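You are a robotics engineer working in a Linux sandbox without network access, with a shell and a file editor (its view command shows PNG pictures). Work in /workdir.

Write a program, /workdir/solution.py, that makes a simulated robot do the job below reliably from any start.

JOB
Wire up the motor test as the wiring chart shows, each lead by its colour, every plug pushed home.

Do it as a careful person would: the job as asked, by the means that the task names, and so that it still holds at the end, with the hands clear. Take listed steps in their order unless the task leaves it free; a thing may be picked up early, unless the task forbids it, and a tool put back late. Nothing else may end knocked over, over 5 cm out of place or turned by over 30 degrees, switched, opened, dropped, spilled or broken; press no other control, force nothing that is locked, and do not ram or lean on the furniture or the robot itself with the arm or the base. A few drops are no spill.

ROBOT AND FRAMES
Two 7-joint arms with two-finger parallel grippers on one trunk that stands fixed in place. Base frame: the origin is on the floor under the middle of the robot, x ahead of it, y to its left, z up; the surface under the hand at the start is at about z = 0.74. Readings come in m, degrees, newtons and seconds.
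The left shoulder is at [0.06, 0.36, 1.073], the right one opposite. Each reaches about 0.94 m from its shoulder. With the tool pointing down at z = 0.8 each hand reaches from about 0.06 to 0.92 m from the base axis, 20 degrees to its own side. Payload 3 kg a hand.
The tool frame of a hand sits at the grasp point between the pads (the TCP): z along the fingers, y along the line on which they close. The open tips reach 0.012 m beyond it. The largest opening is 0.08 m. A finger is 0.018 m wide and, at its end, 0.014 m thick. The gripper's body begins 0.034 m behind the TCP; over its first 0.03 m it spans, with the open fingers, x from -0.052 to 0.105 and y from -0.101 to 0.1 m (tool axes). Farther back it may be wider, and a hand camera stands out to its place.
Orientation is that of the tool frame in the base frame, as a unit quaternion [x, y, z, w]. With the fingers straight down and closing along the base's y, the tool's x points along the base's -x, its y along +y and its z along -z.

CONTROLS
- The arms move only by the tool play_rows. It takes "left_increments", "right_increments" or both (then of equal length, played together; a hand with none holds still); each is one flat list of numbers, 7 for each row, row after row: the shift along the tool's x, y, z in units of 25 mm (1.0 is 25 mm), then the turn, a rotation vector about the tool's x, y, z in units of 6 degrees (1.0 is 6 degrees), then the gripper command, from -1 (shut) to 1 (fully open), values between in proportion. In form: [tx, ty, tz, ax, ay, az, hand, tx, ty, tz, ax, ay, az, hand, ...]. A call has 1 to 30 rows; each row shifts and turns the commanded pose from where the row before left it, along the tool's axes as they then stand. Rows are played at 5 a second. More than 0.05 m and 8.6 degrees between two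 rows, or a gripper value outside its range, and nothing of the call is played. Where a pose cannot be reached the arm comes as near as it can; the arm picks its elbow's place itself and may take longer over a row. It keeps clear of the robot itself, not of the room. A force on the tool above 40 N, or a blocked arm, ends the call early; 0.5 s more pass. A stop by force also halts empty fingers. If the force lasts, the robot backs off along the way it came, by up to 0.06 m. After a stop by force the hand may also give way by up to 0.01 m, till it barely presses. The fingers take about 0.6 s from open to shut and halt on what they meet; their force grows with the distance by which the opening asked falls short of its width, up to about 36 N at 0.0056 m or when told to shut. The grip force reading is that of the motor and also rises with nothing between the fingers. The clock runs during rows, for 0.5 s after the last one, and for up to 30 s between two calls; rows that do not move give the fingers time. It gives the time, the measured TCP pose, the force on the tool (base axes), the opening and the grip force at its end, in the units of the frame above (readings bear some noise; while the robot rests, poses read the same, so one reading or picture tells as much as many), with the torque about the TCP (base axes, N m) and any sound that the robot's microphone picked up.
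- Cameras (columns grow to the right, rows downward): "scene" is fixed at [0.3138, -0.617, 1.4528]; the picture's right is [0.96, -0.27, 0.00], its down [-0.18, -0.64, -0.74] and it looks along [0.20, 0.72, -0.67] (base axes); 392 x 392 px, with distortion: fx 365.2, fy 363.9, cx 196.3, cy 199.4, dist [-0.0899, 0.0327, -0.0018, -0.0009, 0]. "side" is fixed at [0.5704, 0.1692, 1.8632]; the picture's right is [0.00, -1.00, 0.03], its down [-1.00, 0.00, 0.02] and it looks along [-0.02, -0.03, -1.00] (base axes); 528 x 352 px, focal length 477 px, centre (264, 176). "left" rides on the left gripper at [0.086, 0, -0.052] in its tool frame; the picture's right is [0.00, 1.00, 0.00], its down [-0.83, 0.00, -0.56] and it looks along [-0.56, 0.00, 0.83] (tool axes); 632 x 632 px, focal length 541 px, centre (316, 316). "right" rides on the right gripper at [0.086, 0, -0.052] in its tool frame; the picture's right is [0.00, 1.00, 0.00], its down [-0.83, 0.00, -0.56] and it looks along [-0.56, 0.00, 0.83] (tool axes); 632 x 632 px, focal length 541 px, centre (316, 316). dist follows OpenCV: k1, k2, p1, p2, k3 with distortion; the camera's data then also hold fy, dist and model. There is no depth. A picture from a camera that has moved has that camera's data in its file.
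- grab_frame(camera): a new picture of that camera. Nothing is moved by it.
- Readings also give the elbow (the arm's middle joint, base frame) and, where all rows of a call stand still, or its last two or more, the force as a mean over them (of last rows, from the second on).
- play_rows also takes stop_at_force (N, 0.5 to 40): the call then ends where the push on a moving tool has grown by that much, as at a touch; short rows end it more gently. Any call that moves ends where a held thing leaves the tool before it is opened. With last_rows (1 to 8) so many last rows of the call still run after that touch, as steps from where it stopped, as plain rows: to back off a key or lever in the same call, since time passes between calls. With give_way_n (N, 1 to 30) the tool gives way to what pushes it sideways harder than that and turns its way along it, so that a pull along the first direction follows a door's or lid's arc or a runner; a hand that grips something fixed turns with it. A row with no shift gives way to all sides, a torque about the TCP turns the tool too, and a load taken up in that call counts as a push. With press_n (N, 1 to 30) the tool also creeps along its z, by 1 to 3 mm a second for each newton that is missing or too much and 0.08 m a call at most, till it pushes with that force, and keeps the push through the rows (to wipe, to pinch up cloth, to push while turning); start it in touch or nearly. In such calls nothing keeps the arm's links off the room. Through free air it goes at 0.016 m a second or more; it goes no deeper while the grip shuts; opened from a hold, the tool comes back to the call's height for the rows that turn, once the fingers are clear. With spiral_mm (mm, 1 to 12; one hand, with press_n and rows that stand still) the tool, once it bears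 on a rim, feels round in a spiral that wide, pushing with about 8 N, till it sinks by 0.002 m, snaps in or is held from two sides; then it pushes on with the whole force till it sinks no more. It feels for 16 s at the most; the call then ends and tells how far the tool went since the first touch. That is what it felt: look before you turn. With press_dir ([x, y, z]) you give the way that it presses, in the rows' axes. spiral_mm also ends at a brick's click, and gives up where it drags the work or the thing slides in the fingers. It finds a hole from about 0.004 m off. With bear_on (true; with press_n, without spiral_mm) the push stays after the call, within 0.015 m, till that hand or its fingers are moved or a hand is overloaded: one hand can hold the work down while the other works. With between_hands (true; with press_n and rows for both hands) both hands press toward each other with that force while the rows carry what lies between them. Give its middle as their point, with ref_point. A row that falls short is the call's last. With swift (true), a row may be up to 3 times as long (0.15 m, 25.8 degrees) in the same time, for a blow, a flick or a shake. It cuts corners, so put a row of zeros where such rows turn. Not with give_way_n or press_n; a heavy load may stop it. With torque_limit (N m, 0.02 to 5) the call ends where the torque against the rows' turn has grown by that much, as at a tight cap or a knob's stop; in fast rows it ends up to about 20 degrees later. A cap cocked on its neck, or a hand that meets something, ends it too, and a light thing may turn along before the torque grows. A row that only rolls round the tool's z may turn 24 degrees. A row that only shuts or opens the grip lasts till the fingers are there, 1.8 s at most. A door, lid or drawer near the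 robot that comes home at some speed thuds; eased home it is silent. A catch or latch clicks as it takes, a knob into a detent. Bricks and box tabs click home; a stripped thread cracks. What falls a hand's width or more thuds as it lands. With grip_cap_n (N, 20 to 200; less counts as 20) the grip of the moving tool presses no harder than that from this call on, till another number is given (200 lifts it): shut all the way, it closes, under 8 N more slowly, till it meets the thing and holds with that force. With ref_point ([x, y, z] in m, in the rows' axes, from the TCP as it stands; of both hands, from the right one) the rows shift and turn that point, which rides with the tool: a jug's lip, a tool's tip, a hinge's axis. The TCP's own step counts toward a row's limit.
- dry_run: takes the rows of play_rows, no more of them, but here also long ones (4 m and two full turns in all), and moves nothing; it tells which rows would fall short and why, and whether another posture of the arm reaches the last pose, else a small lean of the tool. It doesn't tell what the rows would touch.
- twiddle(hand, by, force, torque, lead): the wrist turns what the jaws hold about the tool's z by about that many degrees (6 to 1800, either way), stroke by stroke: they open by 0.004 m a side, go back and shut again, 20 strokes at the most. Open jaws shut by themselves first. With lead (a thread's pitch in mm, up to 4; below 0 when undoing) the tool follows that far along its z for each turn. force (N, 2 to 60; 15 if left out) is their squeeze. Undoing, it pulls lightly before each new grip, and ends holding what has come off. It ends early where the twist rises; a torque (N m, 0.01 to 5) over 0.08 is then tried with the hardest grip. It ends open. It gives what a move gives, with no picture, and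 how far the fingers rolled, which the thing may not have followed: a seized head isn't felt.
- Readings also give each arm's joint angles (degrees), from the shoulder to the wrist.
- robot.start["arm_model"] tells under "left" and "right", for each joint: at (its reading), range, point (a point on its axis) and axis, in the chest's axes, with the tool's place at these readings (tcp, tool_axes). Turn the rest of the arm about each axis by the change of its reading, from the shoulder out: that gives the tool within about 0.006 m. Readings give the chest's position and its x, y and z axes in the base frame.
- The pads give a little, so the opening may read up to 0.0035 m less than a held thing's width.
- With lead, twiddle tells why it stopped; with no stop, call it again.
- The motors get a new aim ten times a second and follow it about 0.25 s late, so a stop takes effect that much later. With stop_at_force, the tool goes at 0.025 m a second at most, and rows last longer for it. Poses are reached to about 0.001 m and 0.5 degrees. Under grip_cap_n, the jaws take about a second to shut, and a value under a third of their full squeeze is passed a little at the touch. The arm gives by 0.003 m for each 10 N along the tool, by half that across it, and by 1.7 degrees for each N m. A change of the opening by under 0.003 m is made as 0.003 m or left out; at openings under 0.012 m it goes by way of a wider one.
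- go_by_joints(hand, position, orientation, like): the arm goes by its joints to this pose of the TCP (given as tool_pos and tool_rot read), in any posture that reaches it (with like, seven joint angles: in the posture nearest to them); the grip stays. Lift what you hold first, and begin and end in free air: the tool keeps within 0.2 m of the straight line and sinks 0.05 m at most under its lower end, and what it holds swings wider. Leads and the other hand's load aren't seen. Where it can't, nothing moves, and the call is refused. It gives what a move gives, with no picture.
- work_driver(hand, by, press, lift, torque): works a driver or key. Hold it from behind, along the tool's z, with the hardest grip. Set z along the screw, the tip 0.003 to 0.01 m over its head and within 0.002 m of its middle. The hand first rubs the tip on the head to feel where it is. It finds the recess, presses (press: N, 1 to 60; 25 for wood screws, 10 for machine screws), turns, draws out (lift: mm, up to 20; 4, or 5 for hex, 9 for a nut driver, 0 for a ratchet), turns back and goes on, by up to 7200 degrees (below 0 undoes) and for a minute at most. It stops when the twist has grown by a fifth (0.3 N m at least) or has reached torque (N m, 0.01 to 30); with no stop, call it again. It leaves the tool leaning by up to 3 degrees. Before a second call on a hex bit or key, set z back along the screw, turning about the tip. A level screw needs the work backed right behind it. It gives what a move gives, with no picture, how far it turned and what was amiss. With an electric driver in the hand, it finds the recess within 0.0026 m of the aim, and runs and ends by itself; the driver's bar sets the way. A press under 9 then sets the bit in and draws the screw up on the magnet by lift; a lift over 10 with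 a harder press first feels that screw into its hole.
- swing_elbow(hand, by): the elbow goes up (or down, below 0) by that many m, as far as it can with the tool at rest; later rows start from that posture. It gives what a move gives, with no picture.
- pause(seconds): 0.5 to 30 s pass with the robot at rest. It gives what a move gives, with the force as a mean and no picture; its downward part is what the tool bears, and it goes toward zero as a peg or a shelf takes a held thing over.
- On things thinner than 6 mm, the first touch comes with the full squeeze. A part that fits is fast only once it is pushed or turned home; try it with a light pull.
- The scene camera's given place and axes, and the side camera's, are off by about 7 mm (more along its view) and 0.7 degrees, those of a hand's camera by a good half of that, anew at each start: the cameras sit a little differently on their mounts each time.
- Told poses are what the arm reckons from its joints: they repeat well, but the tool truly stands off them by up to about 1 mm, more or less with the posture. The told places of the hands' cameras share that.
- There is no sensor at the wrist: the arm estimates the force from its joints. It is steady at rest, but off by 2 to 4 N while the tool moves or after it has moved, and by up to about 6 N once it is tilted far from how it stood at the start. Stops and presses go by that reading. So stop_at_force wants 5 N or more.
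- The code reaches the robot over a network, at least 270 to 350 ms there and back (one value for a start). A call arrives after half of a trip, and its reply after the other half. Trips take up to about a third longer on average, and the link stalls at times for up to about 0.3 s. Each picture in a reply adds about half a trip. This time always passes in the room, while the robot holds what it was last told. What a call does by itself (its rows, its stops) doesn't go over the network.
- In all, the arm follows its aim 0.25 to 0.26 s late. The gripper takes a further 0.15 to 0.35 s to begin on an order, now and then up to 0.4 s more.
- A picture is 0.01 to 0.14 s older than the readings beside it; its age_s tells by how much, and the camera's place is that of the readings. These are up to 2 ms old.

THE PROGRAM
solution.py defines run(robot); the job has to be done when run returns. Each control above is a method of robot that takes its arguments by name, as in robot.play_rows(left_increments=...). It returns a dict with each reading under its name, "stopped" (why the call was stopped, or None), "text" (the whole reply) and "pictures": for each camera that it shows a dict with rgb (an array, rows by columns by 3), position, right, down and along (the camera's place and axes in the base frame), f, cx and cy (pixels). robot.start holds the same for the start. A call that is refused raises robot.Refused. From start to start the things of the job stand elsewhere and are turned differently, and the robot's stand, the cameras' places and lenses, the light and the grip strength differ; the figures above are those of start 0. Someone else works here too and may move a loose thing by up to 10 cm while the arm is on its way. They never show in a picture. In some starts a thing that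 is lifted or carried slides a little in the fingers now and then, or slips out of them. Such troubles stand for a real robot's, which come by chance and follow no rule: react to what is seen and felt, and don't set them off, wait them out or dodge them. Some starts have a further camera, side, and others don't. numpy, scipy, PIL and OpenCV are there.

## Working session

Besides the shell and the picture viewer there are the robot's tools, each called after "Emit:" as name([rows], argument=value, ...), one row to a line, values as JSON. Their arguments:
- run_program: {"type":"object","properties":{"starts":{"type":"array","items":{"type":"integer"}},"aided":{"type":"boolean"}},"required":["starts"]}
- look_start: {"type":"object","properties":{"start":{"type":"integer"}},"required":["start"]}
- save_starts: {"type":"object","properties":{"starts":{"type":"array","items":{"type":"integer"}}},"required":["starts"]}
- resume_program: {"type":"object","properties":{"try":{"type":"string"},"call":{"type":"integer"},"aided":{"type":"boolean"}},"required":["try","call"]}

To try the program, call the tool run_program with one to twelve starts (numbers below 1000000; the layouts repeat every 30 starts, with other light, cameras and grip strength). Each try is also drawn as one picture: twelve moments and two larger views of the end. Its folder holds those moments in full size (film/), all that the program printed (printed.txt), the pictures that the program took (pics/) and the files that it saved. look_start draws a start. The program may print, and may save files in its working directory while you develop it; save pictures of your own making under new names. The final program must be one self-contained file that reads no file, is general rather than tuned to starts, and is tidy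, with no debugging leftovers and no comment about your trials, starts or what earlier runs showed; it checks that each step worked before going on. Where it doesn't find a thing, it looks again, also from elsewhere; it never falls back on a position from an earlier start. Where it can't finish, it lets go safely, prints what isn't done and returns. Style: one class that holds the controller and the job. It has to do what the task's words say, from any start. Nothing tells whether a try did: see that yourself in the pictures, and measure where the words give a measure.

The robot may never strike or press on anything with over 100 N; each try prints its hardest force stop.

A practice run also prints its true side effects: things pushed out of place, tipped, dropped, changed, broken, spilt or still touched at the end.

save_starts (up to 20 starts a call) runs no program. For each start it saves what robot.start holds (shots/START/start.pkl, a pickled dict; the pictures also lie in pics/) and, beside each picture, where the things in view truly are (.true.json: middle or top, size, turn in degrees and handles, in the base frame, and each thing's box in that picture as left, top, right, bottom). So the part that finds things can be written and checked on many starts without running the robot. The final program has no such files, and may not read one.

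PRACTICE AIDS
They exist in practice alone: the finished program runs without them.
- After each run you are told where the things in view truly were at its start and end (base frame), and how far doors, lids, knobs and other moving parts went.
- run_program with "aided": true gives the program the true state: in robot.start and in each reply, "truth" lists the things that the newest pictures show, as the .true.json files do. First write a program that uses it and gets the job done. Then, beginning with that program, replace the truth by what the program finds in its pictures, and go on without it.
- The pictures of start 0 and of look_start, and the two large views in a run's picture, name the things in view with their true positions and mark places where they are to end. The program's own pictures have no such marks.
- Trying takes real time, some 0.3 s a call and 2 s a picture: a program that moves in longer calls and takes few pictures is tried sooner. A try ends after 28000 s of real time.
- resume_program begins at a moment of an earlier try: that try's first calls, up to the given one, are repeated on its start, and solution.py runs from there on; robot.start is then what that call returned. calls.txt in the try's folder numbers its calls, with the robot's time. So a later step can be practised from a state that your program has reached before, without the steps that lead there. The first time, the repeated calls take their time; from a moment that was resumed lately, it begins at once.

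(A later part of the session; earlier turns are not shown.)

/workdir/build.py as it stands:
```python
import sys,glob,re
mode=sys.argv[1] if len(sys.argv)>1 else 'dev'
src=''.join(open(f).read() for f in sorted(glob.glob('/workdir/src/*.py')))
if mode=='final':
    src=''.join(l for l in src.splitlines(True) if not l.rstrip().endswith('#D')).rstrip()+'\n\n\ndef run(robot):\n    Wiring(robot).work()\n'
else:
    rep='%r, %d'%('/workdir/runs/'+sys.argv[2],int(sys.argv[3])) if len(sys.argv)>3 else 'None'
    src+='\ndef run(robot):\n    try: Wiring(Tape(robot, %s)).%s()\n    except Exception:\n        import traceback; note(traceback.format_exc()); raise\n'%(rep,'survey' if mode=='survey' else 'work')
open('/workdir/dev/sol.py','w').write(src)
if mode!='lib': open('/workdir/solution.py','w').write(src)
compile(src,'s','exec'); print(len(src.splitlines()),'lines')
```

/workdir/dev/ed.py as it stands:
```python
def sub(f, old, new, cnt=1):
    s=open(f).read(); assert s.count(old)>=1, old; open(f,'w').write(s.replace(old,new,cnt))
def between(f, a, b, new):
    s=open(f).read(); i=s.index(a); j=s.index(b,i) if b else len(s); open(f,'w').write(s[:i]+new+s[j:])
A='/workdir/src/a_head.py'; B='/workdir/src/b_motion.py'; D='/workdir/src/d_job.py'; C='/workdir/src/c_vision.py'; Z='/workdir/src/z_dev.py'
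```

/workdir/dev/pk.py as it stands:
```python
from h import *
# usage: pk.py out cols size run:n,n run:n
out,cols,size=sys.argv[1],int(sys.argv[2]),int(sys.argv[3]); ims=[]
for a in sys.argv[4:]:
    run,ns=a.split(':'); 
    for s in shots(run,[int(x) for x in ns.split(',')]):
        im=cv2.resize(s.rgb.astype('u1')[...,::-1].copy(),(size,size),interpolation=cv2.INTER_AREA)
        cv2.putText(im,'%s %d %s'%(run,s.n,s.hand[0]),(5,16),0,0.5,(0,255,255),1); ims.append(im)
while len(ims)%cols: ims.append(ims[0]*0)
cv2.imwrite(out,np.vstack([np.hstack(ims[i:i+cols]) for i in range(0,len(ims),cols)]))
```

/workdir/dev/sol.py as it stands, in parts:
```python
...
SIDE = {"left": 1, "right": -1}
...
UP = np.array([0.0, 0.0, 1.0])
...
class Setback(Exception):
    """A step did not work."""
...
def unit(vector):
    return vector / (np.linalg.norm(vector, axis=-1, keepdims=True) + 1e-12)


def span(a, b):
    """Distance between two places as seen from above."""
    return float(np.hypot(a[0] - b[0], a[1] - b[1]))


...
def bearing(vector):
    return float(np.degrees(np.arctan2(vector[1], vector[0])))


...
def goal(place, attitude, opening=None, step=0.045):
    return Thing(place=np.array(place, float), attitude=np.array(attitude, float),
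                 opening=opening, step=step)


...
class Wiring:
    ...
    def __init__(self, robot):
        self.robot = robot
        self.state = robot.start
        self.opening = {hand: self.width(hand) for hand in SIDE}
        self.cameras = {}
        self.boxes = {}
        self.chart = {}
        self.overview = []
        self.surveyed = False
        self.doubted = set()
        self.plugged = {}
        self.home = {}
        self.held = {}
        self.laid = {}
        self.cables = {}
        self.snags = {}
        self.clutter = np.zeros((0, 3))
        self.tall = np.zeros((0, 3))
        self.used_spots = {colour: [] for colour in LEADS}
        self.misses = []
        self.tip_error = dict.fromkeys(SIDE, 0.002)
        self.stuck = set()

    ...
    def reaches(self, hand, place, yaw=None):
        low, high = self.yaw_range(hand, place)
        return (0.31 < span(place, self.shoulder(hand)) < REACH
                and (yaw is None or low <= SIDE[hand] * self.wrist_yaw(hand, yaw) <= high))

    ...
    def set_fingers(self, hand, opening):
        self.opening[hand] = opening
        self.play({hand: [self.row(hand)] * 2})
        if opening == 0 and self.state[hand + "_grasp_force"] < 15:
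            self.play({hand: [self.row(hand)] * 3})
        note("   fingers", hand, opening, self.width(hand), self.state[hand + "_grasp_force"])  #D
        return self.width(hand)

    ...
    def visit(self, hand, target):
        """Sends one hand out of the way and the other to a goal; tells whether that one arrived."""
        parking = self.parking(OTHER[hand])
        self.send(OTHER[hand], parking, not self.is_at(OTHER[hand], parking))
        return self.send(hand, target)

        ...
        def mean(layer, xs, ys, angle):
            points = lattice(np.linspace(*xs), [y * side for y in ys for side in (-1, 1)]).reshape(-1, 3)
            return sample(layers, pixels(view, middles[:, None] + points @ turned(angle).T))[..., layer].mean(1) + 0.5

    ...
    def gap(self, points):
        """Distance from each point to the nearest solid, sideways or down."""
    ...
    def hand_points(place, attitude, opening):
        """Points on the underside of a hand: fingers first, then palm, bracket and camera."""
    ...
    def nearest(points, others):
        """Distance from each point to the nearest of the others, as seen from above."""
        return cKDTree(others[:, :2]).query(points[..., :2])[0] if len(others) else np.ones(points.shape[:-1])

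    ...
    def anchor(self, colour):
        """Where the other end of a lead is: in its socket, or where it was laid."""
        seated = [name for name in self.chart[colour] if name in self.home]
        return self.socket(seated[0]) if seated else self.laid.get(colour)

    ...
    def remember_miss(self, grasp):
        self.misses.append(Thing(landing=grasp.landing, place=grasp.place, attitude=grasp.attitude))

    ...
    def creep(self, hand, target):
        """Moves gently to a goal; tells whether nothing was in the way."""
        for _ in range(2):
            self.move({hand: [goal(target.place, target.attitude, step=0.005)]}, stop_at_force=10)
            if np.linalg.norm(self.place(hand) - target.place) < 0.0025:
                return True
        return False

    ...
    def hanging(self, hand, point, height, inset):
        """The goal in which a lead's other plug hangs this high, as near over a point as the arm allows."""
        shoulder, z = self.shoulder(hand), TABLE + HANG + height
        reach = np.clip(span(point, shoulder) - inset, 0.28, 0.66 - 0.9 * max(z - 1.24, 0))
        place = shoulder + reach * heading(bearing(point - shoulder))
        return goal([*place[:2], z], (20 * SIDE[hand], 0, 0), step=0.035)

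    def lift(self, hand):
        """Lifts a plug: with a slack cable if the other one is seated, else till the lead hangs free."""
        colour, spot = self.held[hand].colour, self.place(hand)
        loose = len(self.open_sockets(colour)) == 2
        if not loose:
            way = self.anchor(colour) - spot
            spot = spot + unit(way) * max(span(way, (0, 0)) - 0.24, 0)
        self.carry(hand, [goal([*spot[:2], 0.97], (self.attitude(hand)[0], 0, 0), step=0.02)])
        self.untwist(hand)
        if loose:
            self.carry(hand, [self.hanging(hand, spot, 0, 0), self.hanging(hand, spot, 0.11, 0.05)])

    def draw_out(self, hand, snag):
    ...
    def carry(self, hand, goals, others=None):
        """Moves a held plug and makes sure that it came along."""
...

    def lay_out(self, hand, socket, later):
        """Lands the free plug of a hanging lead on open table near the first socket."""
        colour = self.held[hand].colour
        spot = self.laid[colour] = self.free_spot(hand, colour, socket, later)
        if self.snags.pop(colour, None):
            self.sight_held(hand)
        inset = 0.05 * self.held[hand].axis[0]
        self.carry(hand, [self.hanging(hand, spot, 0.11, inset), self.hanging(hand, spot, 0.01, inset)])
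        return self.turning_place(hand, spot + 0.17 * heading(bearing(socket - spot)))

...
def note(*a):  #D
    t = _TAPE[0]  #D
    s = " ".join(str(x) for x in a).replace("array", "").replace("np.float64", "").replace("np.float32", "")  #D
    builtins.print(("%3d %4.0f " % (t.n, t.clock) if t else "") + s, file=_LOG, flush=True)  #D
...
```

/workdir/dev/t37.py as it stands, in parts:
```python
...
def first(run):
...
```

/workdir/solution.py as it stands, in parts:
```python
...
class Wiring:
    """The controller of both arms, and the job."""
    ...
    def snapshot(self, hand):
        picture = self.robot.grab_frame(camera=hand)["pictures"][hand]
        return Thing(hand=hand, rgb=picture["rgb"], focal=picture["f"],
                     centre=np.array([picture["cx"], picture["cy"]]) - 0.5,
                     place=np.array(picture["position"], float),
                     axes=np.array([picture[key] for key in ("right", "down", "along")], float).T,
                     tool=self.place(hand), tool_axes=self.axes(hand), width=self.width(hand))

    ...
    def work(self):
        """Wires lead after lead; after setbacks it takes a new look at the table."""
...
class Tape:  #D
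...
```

```bash
cd /workdir/dev && python3 - <<'E'
from ed import *
sub(D,'''            self.carry(hand, [self.hanging(hand, spot, 0, 0), self.hanging(hand, spot, 0.11, 0.05)])
''','''            self.glide(hand, [self.hanging(hand, spot, 0, 0), self.hanging(hand, spot, 0.11, 0.05)])
''')
sub(D,'''        self.carry(hand, [self.hanging(hand, spot, 0.11, inset), self.hanging(hand, spot, 0.01, inset)])
''','''        self.glide(hand, [self.hanging(hand, spot, 0.11, inset), self.hanging(hand, spot, 0.01, inset)])
''')
sub(D,'''        return goal([*place[:2], z], (20 * SIDE[hand], 0, 0), step=0.035)
''','''        return goal([*place[:2], z], (20 * SIDE[hand], 0, 0))
''')
sub(D,'''    def lay_out(self, hand, socket, later):''','''    def glide(self, hand, goals):
        """Carries a hanging lead from goal to goal, starting and stopping so gently that it does not swing."""
        for target in goals:
            place, attitude = self.place(hand), self.attitude(hand)
            shift, turn = target.place - place, target.attitude - attitude
            times = np.linspace(0, 1, int(np.clip(np.linalg.norm(shift) / 0.014, 14, 30)) + 1)[1:]
            self.carry(hand, [goal(place + share * shift, attitude + share * turn)
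                              for share in times - np.sin(2 * np.pi * times) / (2 * np.pi)])

    def lay_out(self, hand, socket, later):''')
sub(D,'''            self.surveyed = False
            raise Setback(f"no {colour} plug could be found and taken")
        return grasp
''','''            if len(sockets) == 1 and colour in self.cables:
                self.haul_in(self.cables.pop(colour), self.anchor(colour))
            self.surveyed = False
            raise Setback(f"no {colour} plug could be found and taken")
        return grasp

    def pinches(self, cable, anchor):
        """Hands and goals for pinching a cable where it lies straight on open table, the farthest first."""
        for point in sorted(cable[self.nearest(cable, self.clutter) > 0.025], key=lambda p: -span(p, anchor)):
            piece = cable[np.linalg.norm(cable - point, axis=1) < 0.02]
            if len(piece) < 15 or not 0.15 < span(point, anchor) < 0.4:
                continue
            _, spread, (way, *_) = np.linalg.svd(piece - piece.mean(0), full_matrices=False)
            hand, place = "left" if point[1] > 0 else "right", piece.mean(0) + UP * 0.0125
            pinch = goal(place, (bearing(way * np.sign(way[0])), 0, 0))
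            if (spread[1] < 0.35 * spread[0] and self.reaches(hand, place, pinch.attitude[0])
                    and self.gap(self.hand_points(place, pinch.attitude, 0.03)).min() > 0.002
                    and all(span(miss.place, place) > 0.015 for miss in self.misses)):
                yield hand, pinch

    def haul_in(self, cable, anchor):
        """Lifts a plug by its cable from where it is out of sight, as over the table's edge, and lays it nearer."""
        hand, pinch = next(self.pinches(cable, anchor), (None, None))
        note("HAUL", hand, pinch)  #D
        if not (hand and self.visit(hand, goal(pinch.place + UP * 0.07, pinch.attitude, 0.03))):
            return
        way = (pinch.place - anchor) * [1, 1, 0]
        top = anchor + 0.65 * way + UP * (0.04 + 0.85 * np.linalg.norm(way))
        end = max((top * [1, 1, 0] + aside * unit(np.cross(way, UP)) for aside in (-0.08, 0.08)), key=self.gap)
        if self.creep(hand, pinch) and self.set_fingers(hand, 0.0015) > 0.0018:
            self.creep(hand, goal(top, pinch.attitude))
            self.creep(hand, goal(end + UP * 0.85, pinch.attitude))
        else:
            self.remember_miss(Thing(landing=pinch.place, **vars(pinch)))
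        self.set_fingers(hand, 0.05)
''')
E
cd .. && grep -h "fingers .* 0.0015" runs/0[34]*/log.txt | awk '{print $3,$4,$5,$6,$7}' | sort | uniq -c | head -20; cat dev/mem.py | head -30
```

```text
      1 fingers left 0.0015 0.0014 43.2
      1 fingers left 0.0015 0.0016 35.2
      1 fingers left 0.0015 0.0018 34.7
      1 fingers left 0.0015 0.0019 29.1
      1 fingers left 0.0015 0.002 28.9
      1 fingers left 0.0015 0.002 30.4
      1 fingers right 0.0015 0.0016 42.9
      1 fingers right 0.0015 0.0018 35.1
      1 fingers right 0.0015 0.002 29.2
      1 fingers right 0.0015 0.002 30.5
      1 fingers right 0.0015 0.002 31.5
      1 fingers right 0.0015 0.0024 29.3
      1 fingers right 0.0015 0.0026 22.0
import sys,resource,time,os
import numpy as np
import sol
print('base',rss())
run,upto=sys.argv[1],int(sys.argv[2])
import pickle
class T(sol.Tape):
    def __init__(s):
        s.f=open('/workdir/runs/'+run+'/tape.pkl','rb'); s.n=0; s.clock=0; s.truth=None; s.Refused=KeyError; sol._TAPE[0]=s; s.start=s.nxt('start')
    def nxt(s,name):
        n0,kw,p=pickle.load(s.f)
        if n0!=name or s.n>upto: raise SystemExit('diverged/end at %d'%s.n)
        if isinstance(p,str): raise KeyError(p)
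        s.clock=p.get('clock',s.clock)
        return dict(p,pictures={k:dict(q,rgb=sol.cv2.imdecode(q['rgb'],1)) for k,q in p.get('pictures',{}).items()})
    def __getattr__(s,name):
        def call(**kw):
            s.n+=1; return s.nxt(name)
        return call
peak=[0]
def wrap(name):
    f=getattr(sol.Wiring,name)
    def g(*a,**k):
        t=time.process_time(); r=f(*a,**k); p=resource.getrusage(0).ru_maxrss/1024
        tot[name]=tot.get(name,0)+time.process_time()-t
        if p>peak[0]+8: print(name,'n',sol._TAPE[0].n,'rss %.0f peak %.0f'%(rss(),p),file=sys.stderr); peak[0]=p
        return r
    setattr(sol.Wiring,name,g)
tot={}
```

```bash
cd /workdir/dev && python3 - <<'E'
from ed import *
sub(D,'''        if self.creep(hand, pinch) and self.set_fingers(hand, 0.0015) > 0.0018:
            self.creep(hand, goal(top, pinch.attitude))
            self.creep(hand, goal(end + UP * 0.85, pinch.attitude))
        else:
            self.remember_miss(Thing(landing=pinch.place, **vars(pinch)))
        self.set_fingers(hand, 0.05)
''','''        self.remember_miss(Thing(landing=pinch.place, **vars(pinch)))
        if self.creep(hand, pinch):
            self.set_fingers(hand, 0.0015)
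            self.creep(hand, goal(top, pinch.attitude))
            self.creep(hand, goal(end + UP * 0.85, pinch.attitude))
            self.set_fingers(hand, 0.05)
''')
E
cd .. && python3 build.py lib && cd dev && sed 's/^print(.base.,rss())/sol.Wiring.glide=lambda s,h,g: s.carry(h,g)/' mem.py > mem2.py && timeout 300 python3 mem2.py 043_start92 113 2>&1 | grep -v "signs" | tail -n 8 | cut -c1-220
```

```text
1888 lines
107  231    move right [ 0.5982 -0.32    1.0511] [ 0.  0. 15.] err [1.  0.  0.7] F [-1.6  3.1 -0.9] w 0.0444 q [ 36  10 -34 108   6  78  -1]
109  235    swing right [ 0.3382 -0.4     1.0511] [ 0.  0. 15.] [ -7 -38   0 155  -2  78  -6] None
110  236    move right [ 0.3382 -0.4     1.0511] [ 0.  0. 15.] err [0.9 0.5 0. ] F [-0.8  2.   1. ] w 0.0444 q [ -7 -38   0 155  -2  78  -6]
111  236 HAUL left namespace(place=([0.3407, 0.0667, 0.7525]), attitude=([-20.9228,   0.    ,   0.    ]), opening=None, step=0.045)
112  240    swing right [ 0.42 -0.48  1.1 ] [90.  0.  0.] [ -7 -38   0 155  -2  78  -6] None
113  241    move right [ 0.42 -0.48  1.1 ] [90.  0.  0.] err [ 0.  -0.5  0.4] F [-0.8  1.5  0.7] w 0.0444 q [-10 -32  -7 145  -4  67 -14]
{'develop': 1.4, 'match_box': 11.6, 'occupied': 1.5, 'map_table': 3.1, 'read_chart': 0.3, 'find_plugs': 23.7, 'easiest': 0.5, 'free_spot': 0.1, 'find_held': 2.3, 'cable_over': 0.0} cpu 46.999476359 rss 285.2890625
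diverged/end at 114
```

```bash
cd /workdir && python3 build.py dev && python3 - <<'E'
s=open('solution.py').read()
s=s[:s.index('\ndef run(robot):')]+'''
def run(robot):
    w = Wiring(Tape(robot, None))
    w.plugged = {"stand D": "green"}; w.laid["green"] = np.array([.44, .2, .746])
    nl = w.next_lead
    w.next_lead = lambda vain: None if len(w.home) >= 3 or vain["green"] > 3 else nl(vain)
    gl = w.glide
    def glide(hand, goals):
        for g in goals:
            gl(hand, [g])
            if g.place[2] > 1.3:
                for _ in range(4): w.snapshot(hand); note("swingpic")
    w.glide = glide
    try: w.work()
    except Exception:
        import traceback; note(traceback.format_exc()); raise
'''
open('solution.py','w').write(s)
E
```

```text
1888 lines
```

Emit:
resume_program(try="043_start92", call=49)

```text
start 92: the program ran to its end; ended at 517 s after 172 calls; force stops 0; side effects: none; picture: runs/044_start92/film.png
truly, at the start (base frame, m): red lead middle [0.844, 0.317, 0.743]; red plug middle [0.725, 0.366, 0.746], turned -116.0 degrees; red plug middle [0.708, 0.33, 0.746], turned -115.0 degrees; yellow lead middle [0.661, -0.34, 0.743]; yellow plug middle [0.531, -0.376, 0.746], turned -64.0 degrees; yellow plug middle [0.549, -0.412, 0.746], turned -67.0 degrees; blue lead middle [0.614, 0.292, 0.742]; blue plug middle [0.485, 0.327, 0.746], turned -97.0 degrees; blue plug middle [0.48, 0.287, 0.746], turned -97.0 degrees; black lead middle [0.587, -0.191, 0.742]; black plug middle [0.484, -0.105, 0.746], turned -121.0 degrees; black plug middle [0.463, -0.14, 0.746], turned -121.0 degrees; green lead middle [0.755, 0.297, 0.743]; green plug middle [0.62, 0.295, 0.746], turned -82.0 degrees; green plug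 middle [0.628, 0.256, 0.746], turned -78.0 degrees; purple lead middle [0.721, -0.309, 0.745]
truly, at the end (base frame, m): red lead middle [0.844, 0.323, 0.742]; red plug middle [0.725, 0.366, 0.746], turned -116.0 degrees; red plug middle [0.706, 0.335, 0.746], turned -102.0 degrees; yellow lead middle [0.632, -0.296, 0.745]; yellow plug middle [0.523, -0.363, 0.746], turned 118.0 degrees; yellow plug middle [0.542, -0.4, 0.746], turned 139.0 degrees; blue lead middle [0.633, 0.319, 0.743]; blue plug middle [0.492, 0.335, 0.746], turned -95.0 degrees; blue plug middle [0.513, 0.32, 0.746], turned -86.0 degrees; black lead middle [0.587, -0.191, 0.742]; black plug middle [0.484, -0.105, 0.746], turned -121.0 degrees; black plug middle [0.463, -0.14, 0.746], turned -121.0 degrees; green lead middle [0.501, 0.081, 0.816]; green plug middle [0.433, 0.276, 0.786], turned 19.0 degrees; green plug middle [0.568, -0.112, 0.801], turned 81.0 degrees; purple lead middle [0.504, 0.054, 0.806]
Setback: no green plug could be found and taken.
Not done: no black plug in supply NEG; no black plug in stand A; no red plug in supply POS; no red plug in switch IN; no yellow plug in switch OUT; no yellow plug in ammeter POS; no blue plug in ammeter NEG; no blue plug in stand B; no purple plug in stand C.
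```

```bash
cd /workdir; grep -v "signs\|peck\|held score" runs/044_start92/log.txt | cut -c1-170 | sed -n 8,140p | grep -v "swing \(left\|right\)" | head -120
```

```text
  9  129    move right [ 0.3542 -0.14    1.1171] [0. 0. 3.] err [ 0.5 -0.3 -0.7] F [0.4 1.6 0.1] w 0.0444 q [  9 -36  23 143  15  74  23]
 12  132    move left [0.42 0.48 1.1 ] [0. 0. 0.] err [-0.3 -0.4  0.4] F [-0.6  0.3  1.3] w 0.0444 q [-10 -31  -8 144  -4  67 -15]
 14  138    move left [0.3646 0.4    1.1541] [ 0.  0. 22.] err [-0.6  0.5 -0.2] F [-1.2 -0.4  0.1] w 0.0444 q [ -7 -31   1 134  -2  99  -6]
 14  138    move right [ 0.3646 -0.12    1.1541] [ 0.  0. 22.] err [ 0.4  0.3 -2.4] F [-0.4 -1.   1.1] w 0.0444 q [ -2 -22  30 124  19  96  22]
 16  138 calibrate left [ 4.36  4.22 -3.15 -0.64] 0.41 [0.96 0.98 1.06] [116.  91.  57.]
 16  138 calibrate right [ 3.06 -0.26  8.04  0.23] 0.37 [0.97 1.   1.03] [115.  89.  58.]
 16  138 box supply [(([0.735, 0.174]), 10, (0.9)), (([0.714, 0.205]), -36, (-0.02)), (([0.685, 0.177]), 0, (-0.02))]
 16  138 box switch [(([0.749, 0.021]), 0, (1.31)), (([0.759, 0.062]), -36, (0.78)), (([ 0.758, -0.008]), 36, (0.56))]
 16  138 box ammeter [(([ 0.749, -0.108]), 8, (1.21)), (([ 0.576, -0.085]), -8, (0.84)), (([0.789, 0.052]), 9, (0.66))]
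 16  138 box voltmeter [(([ 0.576, -0.085]), -8, (1.21)), (([ 0.582, -0.053]), -33, (0.62)), (([ 0.573, -0.117]), 18, (0.6))]
 16  138 box stand [(([0.626, 0.11 ]), -6, (0.7)), (([0.592, 0.144]), 12, (0.37)), (([0.571, 0.11 ]), 7, (0.46))]
 18  161    move left [0.6701 0.0872 1.1944] [-12.   0. -12.] err [0.2 0.8 1.7] F [-1.2  1.7  1. ] w 0.0444 q [ 8 13 20 88 -8 69 16]
 19  161 dots [('bla', 1.0), ('bla', 1.0), ('red', 1.0), ('red', 1.0), ('yel', 1.0), ('yel', 1.0), ('blu', 1.0), ('blu', 1.0), ('gre', 1.0), ('gre', 0.99), ('pur', 1.0), 
 19  161 chart 0.008304385977357989 ['bla', 'red', 'red', 'yel', 'blu', 'yel'] [('pur', (0.108)), ('bla', (0.065)), ('blu', (0.065)), ('gre', (0.107)), ('pur', (0.111)), 
 19  161 {'black': ['supply NEG', 'stand A'], 'red': ['supply POS', 'switch IN'], 'yellow': ['switch OUT', 'ammeter POS'], 'blue': ['ammeter NEG', 'stand B'], 'green': ['
 19  161 seated {'stand D': 0.94}
 19  161 ===== green ['voltmeter POS']
 22  181    move right [0.4182 0.2    1.0511] [ 0.  0. 15.] err [ 0.1 -0.6  0.2] F [-0.8  1.9 -2.3] w 0.0444 q [43 28 14 82  6 79 54]
 26  191    move left [0.3882 0.22   1.0511] [ 0.  0. 15.] err [-0.4  0.3  0. ] F [-0.4 -0.4 -0.2] w 0.0444 q [ 21 -24  -1 144   5  74  19]
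 30  201    move right [0.6382 0.05   1.0511] [ 0.  0. 15.] err [-0.2  0.2  0.6] F [-0.6 -0.5 -0.6] w 0.0444 q [30 43  6 56  4 94 34]
 34  210    move left [0.3382 0.5    1.0511] [ 0.  0. 15.] err [ 0.4  0.6 -0.2] F [-0.8 -0.1  1.5] w 0.0444 q [-24 -33   0 151  -6  75 -22]
 36  213    move left [0.5982 0.42   1.0511] [ 0.  0. 15.] err [-1.2 -0.8  0.9] F [-2.5 -0.2  0.2] w 0.0444 q [-15   9  10 108  -3  78  -4]
 40  222    move right [ 0.3882 -0.12    1.0511] [ 0.  0. 15.] err [-0.8 -0.2  0.9] F [-1.9  1.2  0.8] w 0.0444 q [ 53 -17 -19 137   4  71  34]
 42  226    move right [ 0.5982 -0.32    1.0511] [ 0.  0. 15.] err [-0.8  0.1  0.5] F [-0.3  0.7 -0.8] w 0.0444 q [ 36  10 -34 108   6  79   0]
 45  230    move right [ 0.3382 -0.4     1.0511] [ 0.  0. 15.] err [ 0.3 -0.1 -0.1] F [-0.6  1.8  0.1] w 0.0444 q [ -7 -38   0 155  -2  78  -6]
 46  230 HAUL left namespace(place=([0.3311, 0.0705, 0.7525]), attitude=([-17.9001,   0.    ,   0.    ]), opening=None, step=0.045)
 49  241    move left [0.3311 0.0705 0.8225] [-18.   0.   0.] err [-1.  -0.6  0.1] F [-0.2  0.2  0.1] w 0.0303 q [ 21   8  23 156 -12  17  38]
 50  245    move left [0.3311 0.0705 0.7525] [-18.   0.   0.] err [ 1.8 -0.5 -0.4] F [ 0.7 -0.4  2.5] w 0.0303 q [ 33  23   8 152 -28   6  50]
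 51  246    fingers left 0.0015 0.0 25.5
 53  260    move left [0.4205 0.0522 1.0346] [-18.   0.   0.] err [ 2.   3.6 -0.7] F [-1.7  0.4 -1.8] w 0.0 q [ 17 -11  23 136   5  54  18]
 54  261    move left [0.4205 0.0522 1.0346] [-18.   0.   0.] err [-0.4 -0.2 -0.1] F [-0.4 -0.5 -1.5] w 0.0 q [ 17 -11  23 136   6  54  18]
 56  271    move left [ 0.4045 -0.0262  0.85  ] [-18.   0.   0.] err [-0.4  1.7  0.3] F [ 0.8  2.2 -0.1] w 0.0 q [ 24  18  23 134 -14  30  40]
 57  273    fingers left 0.05 0.0495 0.2
 57  273 SETBACK no green plug could be found and taken 
 58  274    move left [ 0.4043 -0.0246  0.95  ] [-18.   0.   0.] err [-0.9  0.  -0.3] F [ 1.2 -0.3 -0.2] w 0.0495 q [ 21   5  27 133  -3  43  33]
 60  278    move left [ 0.4033 -0.0248  0.97  ] [-18.   0.   0.] err [0.4 0.3 0.6] F [ 0.4  1.1 -0.7] w 0.0495 q [ 21   2  27 132  -2  46  32]
 61  280 HEARD thud
 62  282    move left [0.5746 0.47   1.1541] [ 0.  0. 22.] err [ 0.1 -0.4  0. ] F [-2.8  2.   1.4] w 0.0435 q [-16   8   6  93  -4 100 -10]
 62  282    move right [ 0.5746 -0.36    1.1541] [ 0.  0. 22.] err [ 1.2 -1.  -0.8] F [-1.   1.1 -0.6] w 0.0444 q [-12   7  13  95  -1 100   1]
 65  286    move left [0.6346 0.24   1.1541] [ 0.  0. 22.] err [ 0.2  0.  -0.3] F [-1.6  0.3 -0.2] w 0.0435 q [ -1  22  14  75   0 105  14]
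 65  286    move right [ 0.6346 -0.1     1.1541] [ 0.  0. 22.] err [ 0.3 -0.4  1. ] F [-0.6 -0.3  0.5] w 0.0444 q [  8  32  21  60  -1 109  28]
 68  290    move left [0.3542 0.2    1.1171] [0. 0. 3.] err [ 0.3  0.1 -0.6] F [-2.6  1.4 -0.1] w 0.0435 q [  5 -41  19 147  14  76  16]
 68  290    move right [ 0.3542 -0.14    1.1171] [0. 0. 3.] err [-0.1 -0.6 -1.5] F [-0.7 -0.4 -0.9] w 0.0444 q [ 10 -36  22 143  14  74  24]
 71  294    move left [0.42 0.48 1.1 ] [0. 0. 0.] err [ 1.5 -0.9  0.4] F [-1.   0.7  0.6] w 0.0435 q [-10 -31  -7 145  -4  66 -15]
 73  298    move left [0.3646 0.4    1.1541] [ 0.  0. 22.] err [-0.2  0.3  0.2] F [-1.4 -1.7 -0.8] w 0.0435 q [ -7 -31   1 134  -2  99  -6]
 73  298    move right [ 0.3646 -0.12    1.1541] [ 0.  0. 22.] err [1.  0.2 1.7] F [-1.9 -0.3  1. ] w 0.0444 q [ -2 -22  29 124  19  96  22]
 75  298 box stand [(([0.531, 0.26 ]), -83, (0.84)), (([0.495, 0.248]), -87, (0.29)), (([0.741, 0.174]), 3, (0.29))]
 75  298 seated {'stand D': 0.96}
 75  298 ===== green ['voltmeter POS']
 78  324    move left [0.4117 0.6186 0.8552] [-60.   0.   0.] err [-0.2 -0.7  0.2] F [-0.2  0.3  0.5] w 0.0196 q [-30   6  -6 150   1  24 -97]
 79  324 grasp green left [0.413  0.6183 0.755 ] [-60.   0.   0.]  [0.413  0.6183 0.755 ] cost 1.4 score 0.90 [0.413  0.6183 0.7458] 120 TRUE []
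 80  326    move left [0.413  0.6183 0.825 ] [-60.   0.   0.] err [-0.3  0.6  0.1] F [-1.3 -0.4 -0.3] w 0.0196 q [-31  12  -5 149   4  19 -99]
 81  330    move left [0.413  0.6183 0.755 ] [-60.   0.   0.] err [ 0.3  0.6 -0.3] F [-1.4 -0.8  2.1] w 0.0196 q [ -33   24   -2  146    6    9 -101]
 82  331    fingers left 0 0.0107 34.9
 83  333    move left [0.413  0.6183 0.805 ] [-60.   0.   0.] err [-0.2  0.4 -0.8] F [-0.7  1.4 -2.4] w 0.0107 q [ -32   15   -3  148    4   16 -100]
 84  336    move left [0.4186 0.5176 0.97  ] [-61.   0.   0.] err [-0.  -0.7  0.7] F [-0.6  1.5 -0.1] w 0.0107 q [-24 -18   1 155   0  44 -84]
 86  343    move left [0.44   0.2538 1.0294] [90.  0. 35.] err [ 0.1 -0.1 -0.4] F [-1.2  1.   0.3] w 0.0107 q [-28 -27  29 151  53  66  60]
 86  343    move right [0.44   0.029  1.0875] [ 90.   0. -75.] err [-3.   0.1 -1.1] F [-1.   1.4  0.9] w 0.0264 q [  26   -8    7  141  102   57 -131]
 88  346    move right [0.4396 0.2222 1.0345] [ 90.   0. -76.] err [ 0.1 -0.1  0. ] F [-3.2 -0.4  1.3] w 0.0264 q [  36   18   17  115  117   40 -141]
 89  349    fingers right 0 0.0024 35.1
 90  350    fingers left 0.03 0.0298 0.1
 91  354    move left [0.4396 0.255  1.017 ] [ 90.   0. 124.] err [ 0.2 -0.1  0.2] F [-0.6  5.7 -1.2] w 0.0298 q [-34  25  16 143  79 121  17]
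 93  356    fingers left 0 0.0112 35.1
 94  357    fingers right 0.026 0.0264 0.0
 95  358    move right [0.4389 0.1646 1.0509] [ 90.   0. -76.] err [-0.1  0.1 -0.6] F [-0.3  3.2  1.8] w 0.0264 q [  32   10   15  124  114   46 -138]
 96  362    move left [0.4402 0.2553 1.0167] [45.  0.  0.] err [ 0.2 -0.2  0.1] F [0.4 1.3 0. ] w 0.0112 q [-20 -27  35 150  19  54  46]
 96  362    move right [ 0.42 -0.48  1.1 ] [90.  0.  0.] err [-1.5  0.5  0.1] F [-1.1  1.7 -1.3] w 0.0264 q [ -14  -32   -4  145   -2   67 -106]
 96  362 insert voltmeter POS left yaw -180.0
 99  373    move left [ 0.5688 -0.1114  0.8893] [-180.    0.    0.] err [ 0.3 -1.   2.1] F [-0.1  1.4  0.1] w 0.0112 q [  38   37    5   92   -4   51 -134]
100  373 ring [-3.2 -0.9  0. ] 0.37
101  375    move left [ 0.5661 -0.1123  0.8388] [-180.    0.    0.] err [-0.1  0.3  0.1] F [-0.5  2.4  0.3] w 0.0112 q [  40   42    4   93   -4   46 -135]
102  375    crossing 0.00
102  375 ring [-0.2 -0.2  0. ] 0.40
103  378    move left [ 0.5661 -0.1126  0.828 ] [-180.    0.   -1.] err [0.1 0.1 0.1] F [ 0.2  1.6 -0.5] w 0.0112 q [  39   43    4   92   -4   46 -135]
106  383 press 26 True [ 0.5688 -0.1139  0.7775] F [ 2.4  3.4 25.9] w 0.0112
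107  385 rise 0.00  None
107  385 home voltmeter POS True [ 0.5  0.3 13.7] tip_error 1.8
108  386    fingers left 0.024 0.0241 0.1
109  389    move left [ 0.5664 -0.1126  0.99  ] [-180.    0.   -1.] err [-0.5  0.4 -1.5] F [-1.2  2.5 -1.6] w 0.0241 q [  36   30    8   88   -4   62 -135]
109  389 ===== purple ['stand C', 'voltmeter NEG']
112  397    move right [ 0.6046 -0.2558  0.8552] [-12.   0.   0.] err [ 0.8 -1.3  0.3] F [-3.   0.9  1.6] w 0.0202 q [ 11  21  -1 126   1  33  22]
113  397 grasp purple right [ 0.592  -0.2947  0.7552] [-11.   0.   0.]  [ 0.592  -0.2947  0.7552] cost 1.2 score 0.98 [ 0.592  -0.2947  0.746 ] 169 TRUE []
114  399    move right [ 0.592  -0.2947  0.7902] [-11.   0.   0.] err [-0.1  0.5  0.6] F [0.1 2.1 0.5] w 0.0202 q [  8  27  -1 129   1  23  18]
115  401    move right [ 0.592  -0.2947  0.7552] [-11.   0.   0.] err [-0.  -0.8 -0. ] F [0.5 0.8 1.4] w 0.0202 q [  8  32  -1 128   1  20  18]
116  403    fingers right 0 0.0105 35.1
117  404    move right [ 0.592  -0.2947  0.8052] [-11.   0.   0.] err [ 0.2 -0.1 -0.8] F [-0.5  1.  -0.3] w 0.0105 q [  8  25  -1 129   1  26  17]
118  407    move right [ 0.5922 -0.2948  0.97  ] [-11.   0.   0.] err [0.  0.2 0.1] F [ 2.   2.8 -0.2] w 0.0105 q [  8   5  -1 128   0  47  18]
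119  411    move right [ 0.5922 -0.2948  1.21  ] [-20.   0.   0.] err [-1.1  0.5  0.6] F [-0.7  2.  -0.6] w 0.0105 q [  8  -5  -1 104   0  81  27]
120  415    move right [ 0.5426 -0.3009  1.32  ] [-20.   0.   0.] err [0.9 0.2 0.4] F [ 0.4 -0.3 -0.9] w 0.0105 q [  8 -10  -1  92   0  97  27]
121  415 swingpic
122  415 swingpic
123  415 swingpic
124  415 swingpic
124  415 spot [0.4   0.06  0.746] cost 0.1 room 0.122 apart 0.171 anchor 0.212 cramped 0.000
125  423    move right [0.3685 0.0211 1.32  ] [-20.   0.   0.] err [-2.2 -1.6 -1.2] F [ 0.3  0.7 -0.5] w 0.0105 q [ 21 -11  26  93   5  97  67]
126  423 swingpic
127  423 swingpic
128  423 swingpic
129  423 swingpic
130  428    move right [0.3685 0.0211 1.22  ] [-20.   0.   0.] err [0.5 0.6 0.2] F [-0.6  2.2  1. ] w 0.0105 q [ 22 -14  26 111   6  82  66]
131  432    move right [ 0.5414 -0.081   1.0294] [-90.   0.  35.] err [-1.5  0.4 -0.5] F [0.2 2.1 0.4] w 0.0105 q [ 10   0  13 130  47  46  81]
131  432    move left [0.5414 0.1442 1.0875] [-90.   0. -75.] err [-0.6 -0.3  0.9] F [-1.3  3.6 -0.7] w 0.0241 q [  10   -2   -6  133   81   77 -130]
133  436    move left [ 0.5399 -0.0486  1.0352] [-90.   0. -76.] err [-0.4  0.9 -0.4] F [-1.6  2.4 -0.2] w 0.0241 q [  22   12    6  124   99   59 -135]
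134  437    fingers left 0 0.0024 35.4
135  440    fingers right 0.03 0.0296 0.0
136  443    move right [ 0.5399 -0.0814  1.0178] [-90.   0. 124.] err [-0.5 -0.2 -0.9] F [-2.4  0.   0. ] w 0.0296 q [ -3  32  11 127 106 114  22]
138  445    fingers right 0 0.0111 35.0
139  446    fingers left 0.026 0.0264 0.2
```

View /workdir/runs/044_start92/film.png

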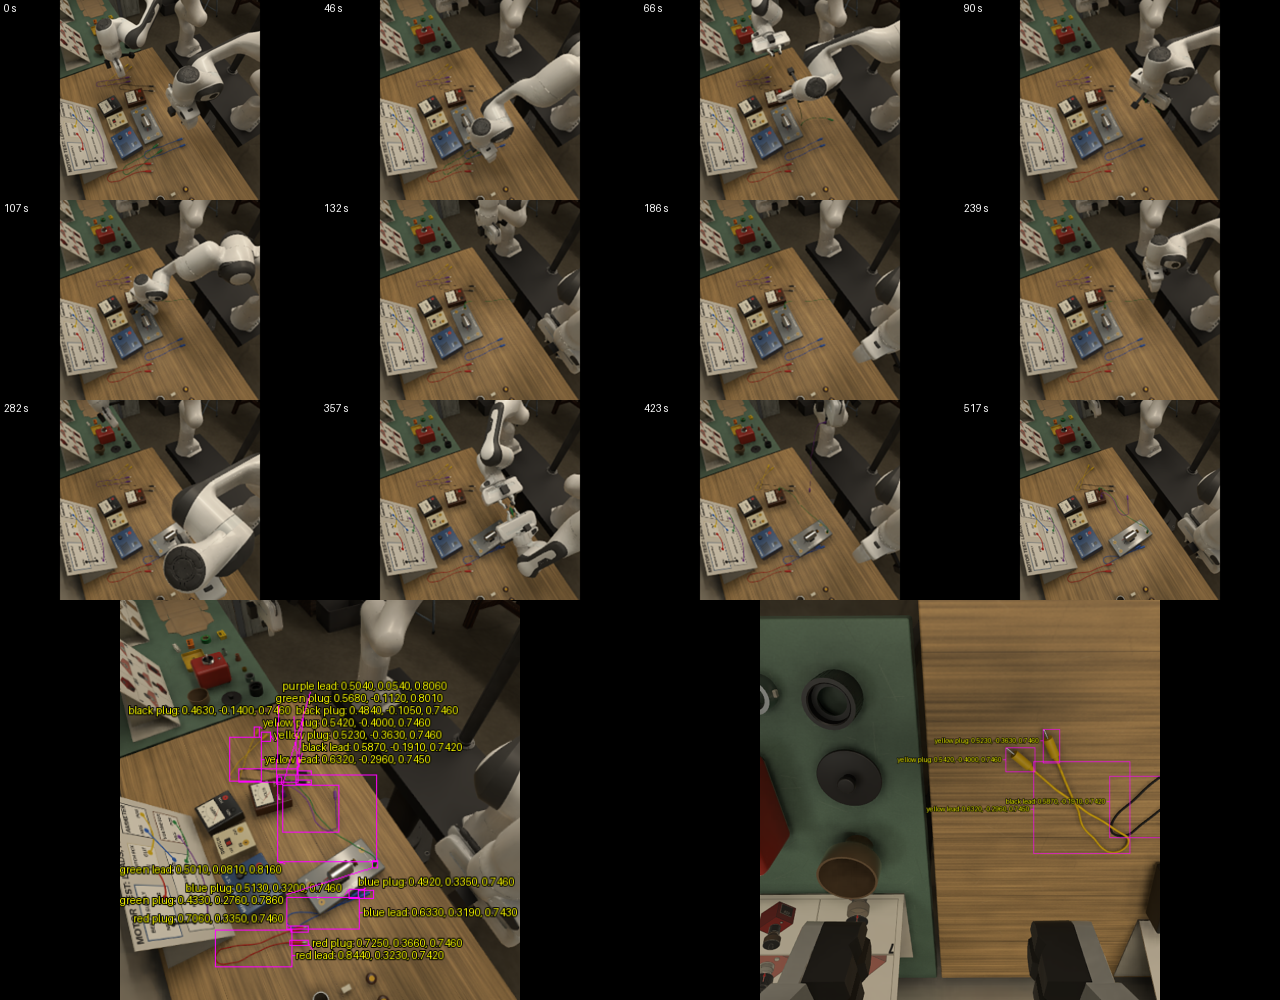

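```bash
cd /workdir/dev && grep "grab_frame" ../runs/044_start92/calls.txt | cut -c1-30 | sed -n '30,46p' | tr '\n' ';'; python3 pk.py ../v/b.png 4 400 044_start92:63,66,69,74,121,122,123,124,126,127,128,129 2>&1 | tail -n 3; awk '$1>=57 && $1<=62' ../runs/044_start92/log.txt | cut -c1-170; cd ..; grep -h -A6 "fingers .* 0.0015" runs/04[12]*/log.txt | cut -c1-120 | head -40
```

```text
92 225.9 s grab_frame;95 230.6 s grab_frame;112 282.6 s grab_frame;113 283.0 s grab_frame;115 286.2 s grab_frame;116 286.7 s grab_frame;118 290.1 s grab_frame;119 290.6 s grab_frame;123 298.6 s grab_frame;124 299.1 s grab_frame;128 324.5 s grab_frame;136 343.3 s grab_frame;141 353.8 s grab_frame;149 372.9 s grab_frame;151 375.5 s grab_frame;162 397.1 s grab_frame;170 415.1 s grab_frame; 57  273    fingers left 0.05 0.0495 0.2
 57  273 SETBACK no green plug could be found and taken 
 58  274    move left [ 0.4043 -0.0246  0.95  ] [-18.   0.   0.] err [-0.9  0.  -0.3] F [ 1.2 -0.3 -0.2] w 0.0495 q [ 21   5  27 133  -3  43  33]
 59  277    swing right [ 0.42 -0.48  1.1 ] [0. 0. 0.] [-19 -31   1 145   1  66 -19] None
 60  278    move left [ 0.4033 -0.0248  0.97  ] [-18.   0.   0.] err [0.4 0.3 0.6] F [ 0.4  1.1 -0.7] w 0.0495 q [ 21   2  27 132  -2  46  32]
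 61  280 HEARD thud
 61  280    swing left [0.42 0.48 1.1 ] [0. 0. 0.] [-18 -31   0 145   0  66 -19] None
 62  282    move left [0.5746 0.47   1.1541] [ 0.  0. 22.] err [ 0.1 -0.4  0. ] F [-2.8  2.   1.4] w 0.0435 q [-16   8   6  93  -4 100 -10]
 62  282    move right [ 0.5746 -0.36    1.1541] [ 0.  0. 22.] err [ 1.2 -1.  -0.8] F [-1.   1.1 -0.6] w 0.0444 q [-12   7  13  95  -1 100   1]
429  915    fingers right 0.0015 0.002 31.5
430  916    move right [ 0.6185 -0.3334  0.7645] [77.  0.  0.] err [ 0.3  0.7 -0.7] F [-0.2 -1.8 -1.9] w 0.002 q [  2  3
431  922    move right [ 0.7385 -0.3334  0.7645] [77.  0.  0.] err [ 0.2 -0.5  0. ] F [-1.1 -1.9 -1. ] w 0.002 q [  3  4
432  924    fingers right 0.02 0.0198 0.0
432  924 SETBACK the yellow plug could not be lifted where it lay 
433  926    move right [ 0.7387 -0.3339  0.95  ] [77. -0.  0.] err [-0.9 -0.5 -0.5] F [-0.6 -1.2 -1.2] w 0.0238 q [  2  
433  926 ===== yellow ['switch OUT']
--
180  384    fingers right 0.0015 0.0026 22.0
181  386    move right [ 0.6697 -0.0955  0.7645] [-18.   0.   0.] err [-1.3 -1.1 -6. ] F [ 2.2  0.6 -3.8] w 0.0026 q [25
182  392    move right [ 0.6386 -0.2115  0.7645] [-18.   0.   0.] err [0.2 0.8 0.5] F [ 2.7  0.5 -2.7] w 0.0026 q [ 16  
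183  393    fingers right 0.02 0.0196 0.1
183  393 SETBACK the black plug could not be lifted where it lay 
184  395    move right [ 0.6387 -0.2106  0.95  ] [-19.   0.  -0.] err [-0.4  0.3  0.4] F [ 1.6  0.6 -3.1] w 0.0236 q [ 1
184  395 ===== black ['supply NEG', 'stand A']
--
100  234    fingers left 0.0015 0.0019 29.1
101  235    move left [0.335  0.1033 0.7645] [-213.    0.    0.] err [ 0.3  0.2 -0.6] F [-0.8 -0.2  0. ] w 0.0019 q [  5
102  239    move left [0.4043 0.1433 0.7645] [-213.    0.    0.] err [ 0.4 -1.  -0.5] F [-2.9  0.4  0.4] w 0.0019 q [  4
103  241    fingers left 0.02 0.0198 0.0
103  241 SETBACK the green plug could not be lifted where it lay 
104  243    move left [0.4045 0.1423 0.95  ] [-213.   -0.    0.] err [0.7 0.7 0.8] F [-0.9  0.5  0.5] w 0.024 q [  47  -
104  243 ===== green ['voltmeter POS']
--
202  448    fingers right 0.0015 0.0018 35.1
203  449    move right [ 0.3663 -0.2325  0.7645] [60.  0.  0.] err [-0.   0.2 -1. ] F [ 0.5 -0.7 -1.8] w 0.0018 q [  6  
204  453    move right [ 0.4063 -0.1632  0.7645] [60.  0.  0.] err [ 0.6 -0.4  1.1] F [-0.4 -0.5 -0.5] w 0.0018 q [  6  
205  455    fingers right 0.02 0.0198 0.0
205  455 SETBACK the purple plug could not be lifted where it lay 
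206  457    move right [ 0.4069 -0.1637  0.95  ] [61.  0. -0.] err [-0.5 -0.7 -0.1] F [ 0.9  0.3 -0.9] w 0.0237 q [ -6 -
206  457 ===== purple ['stand C']
```

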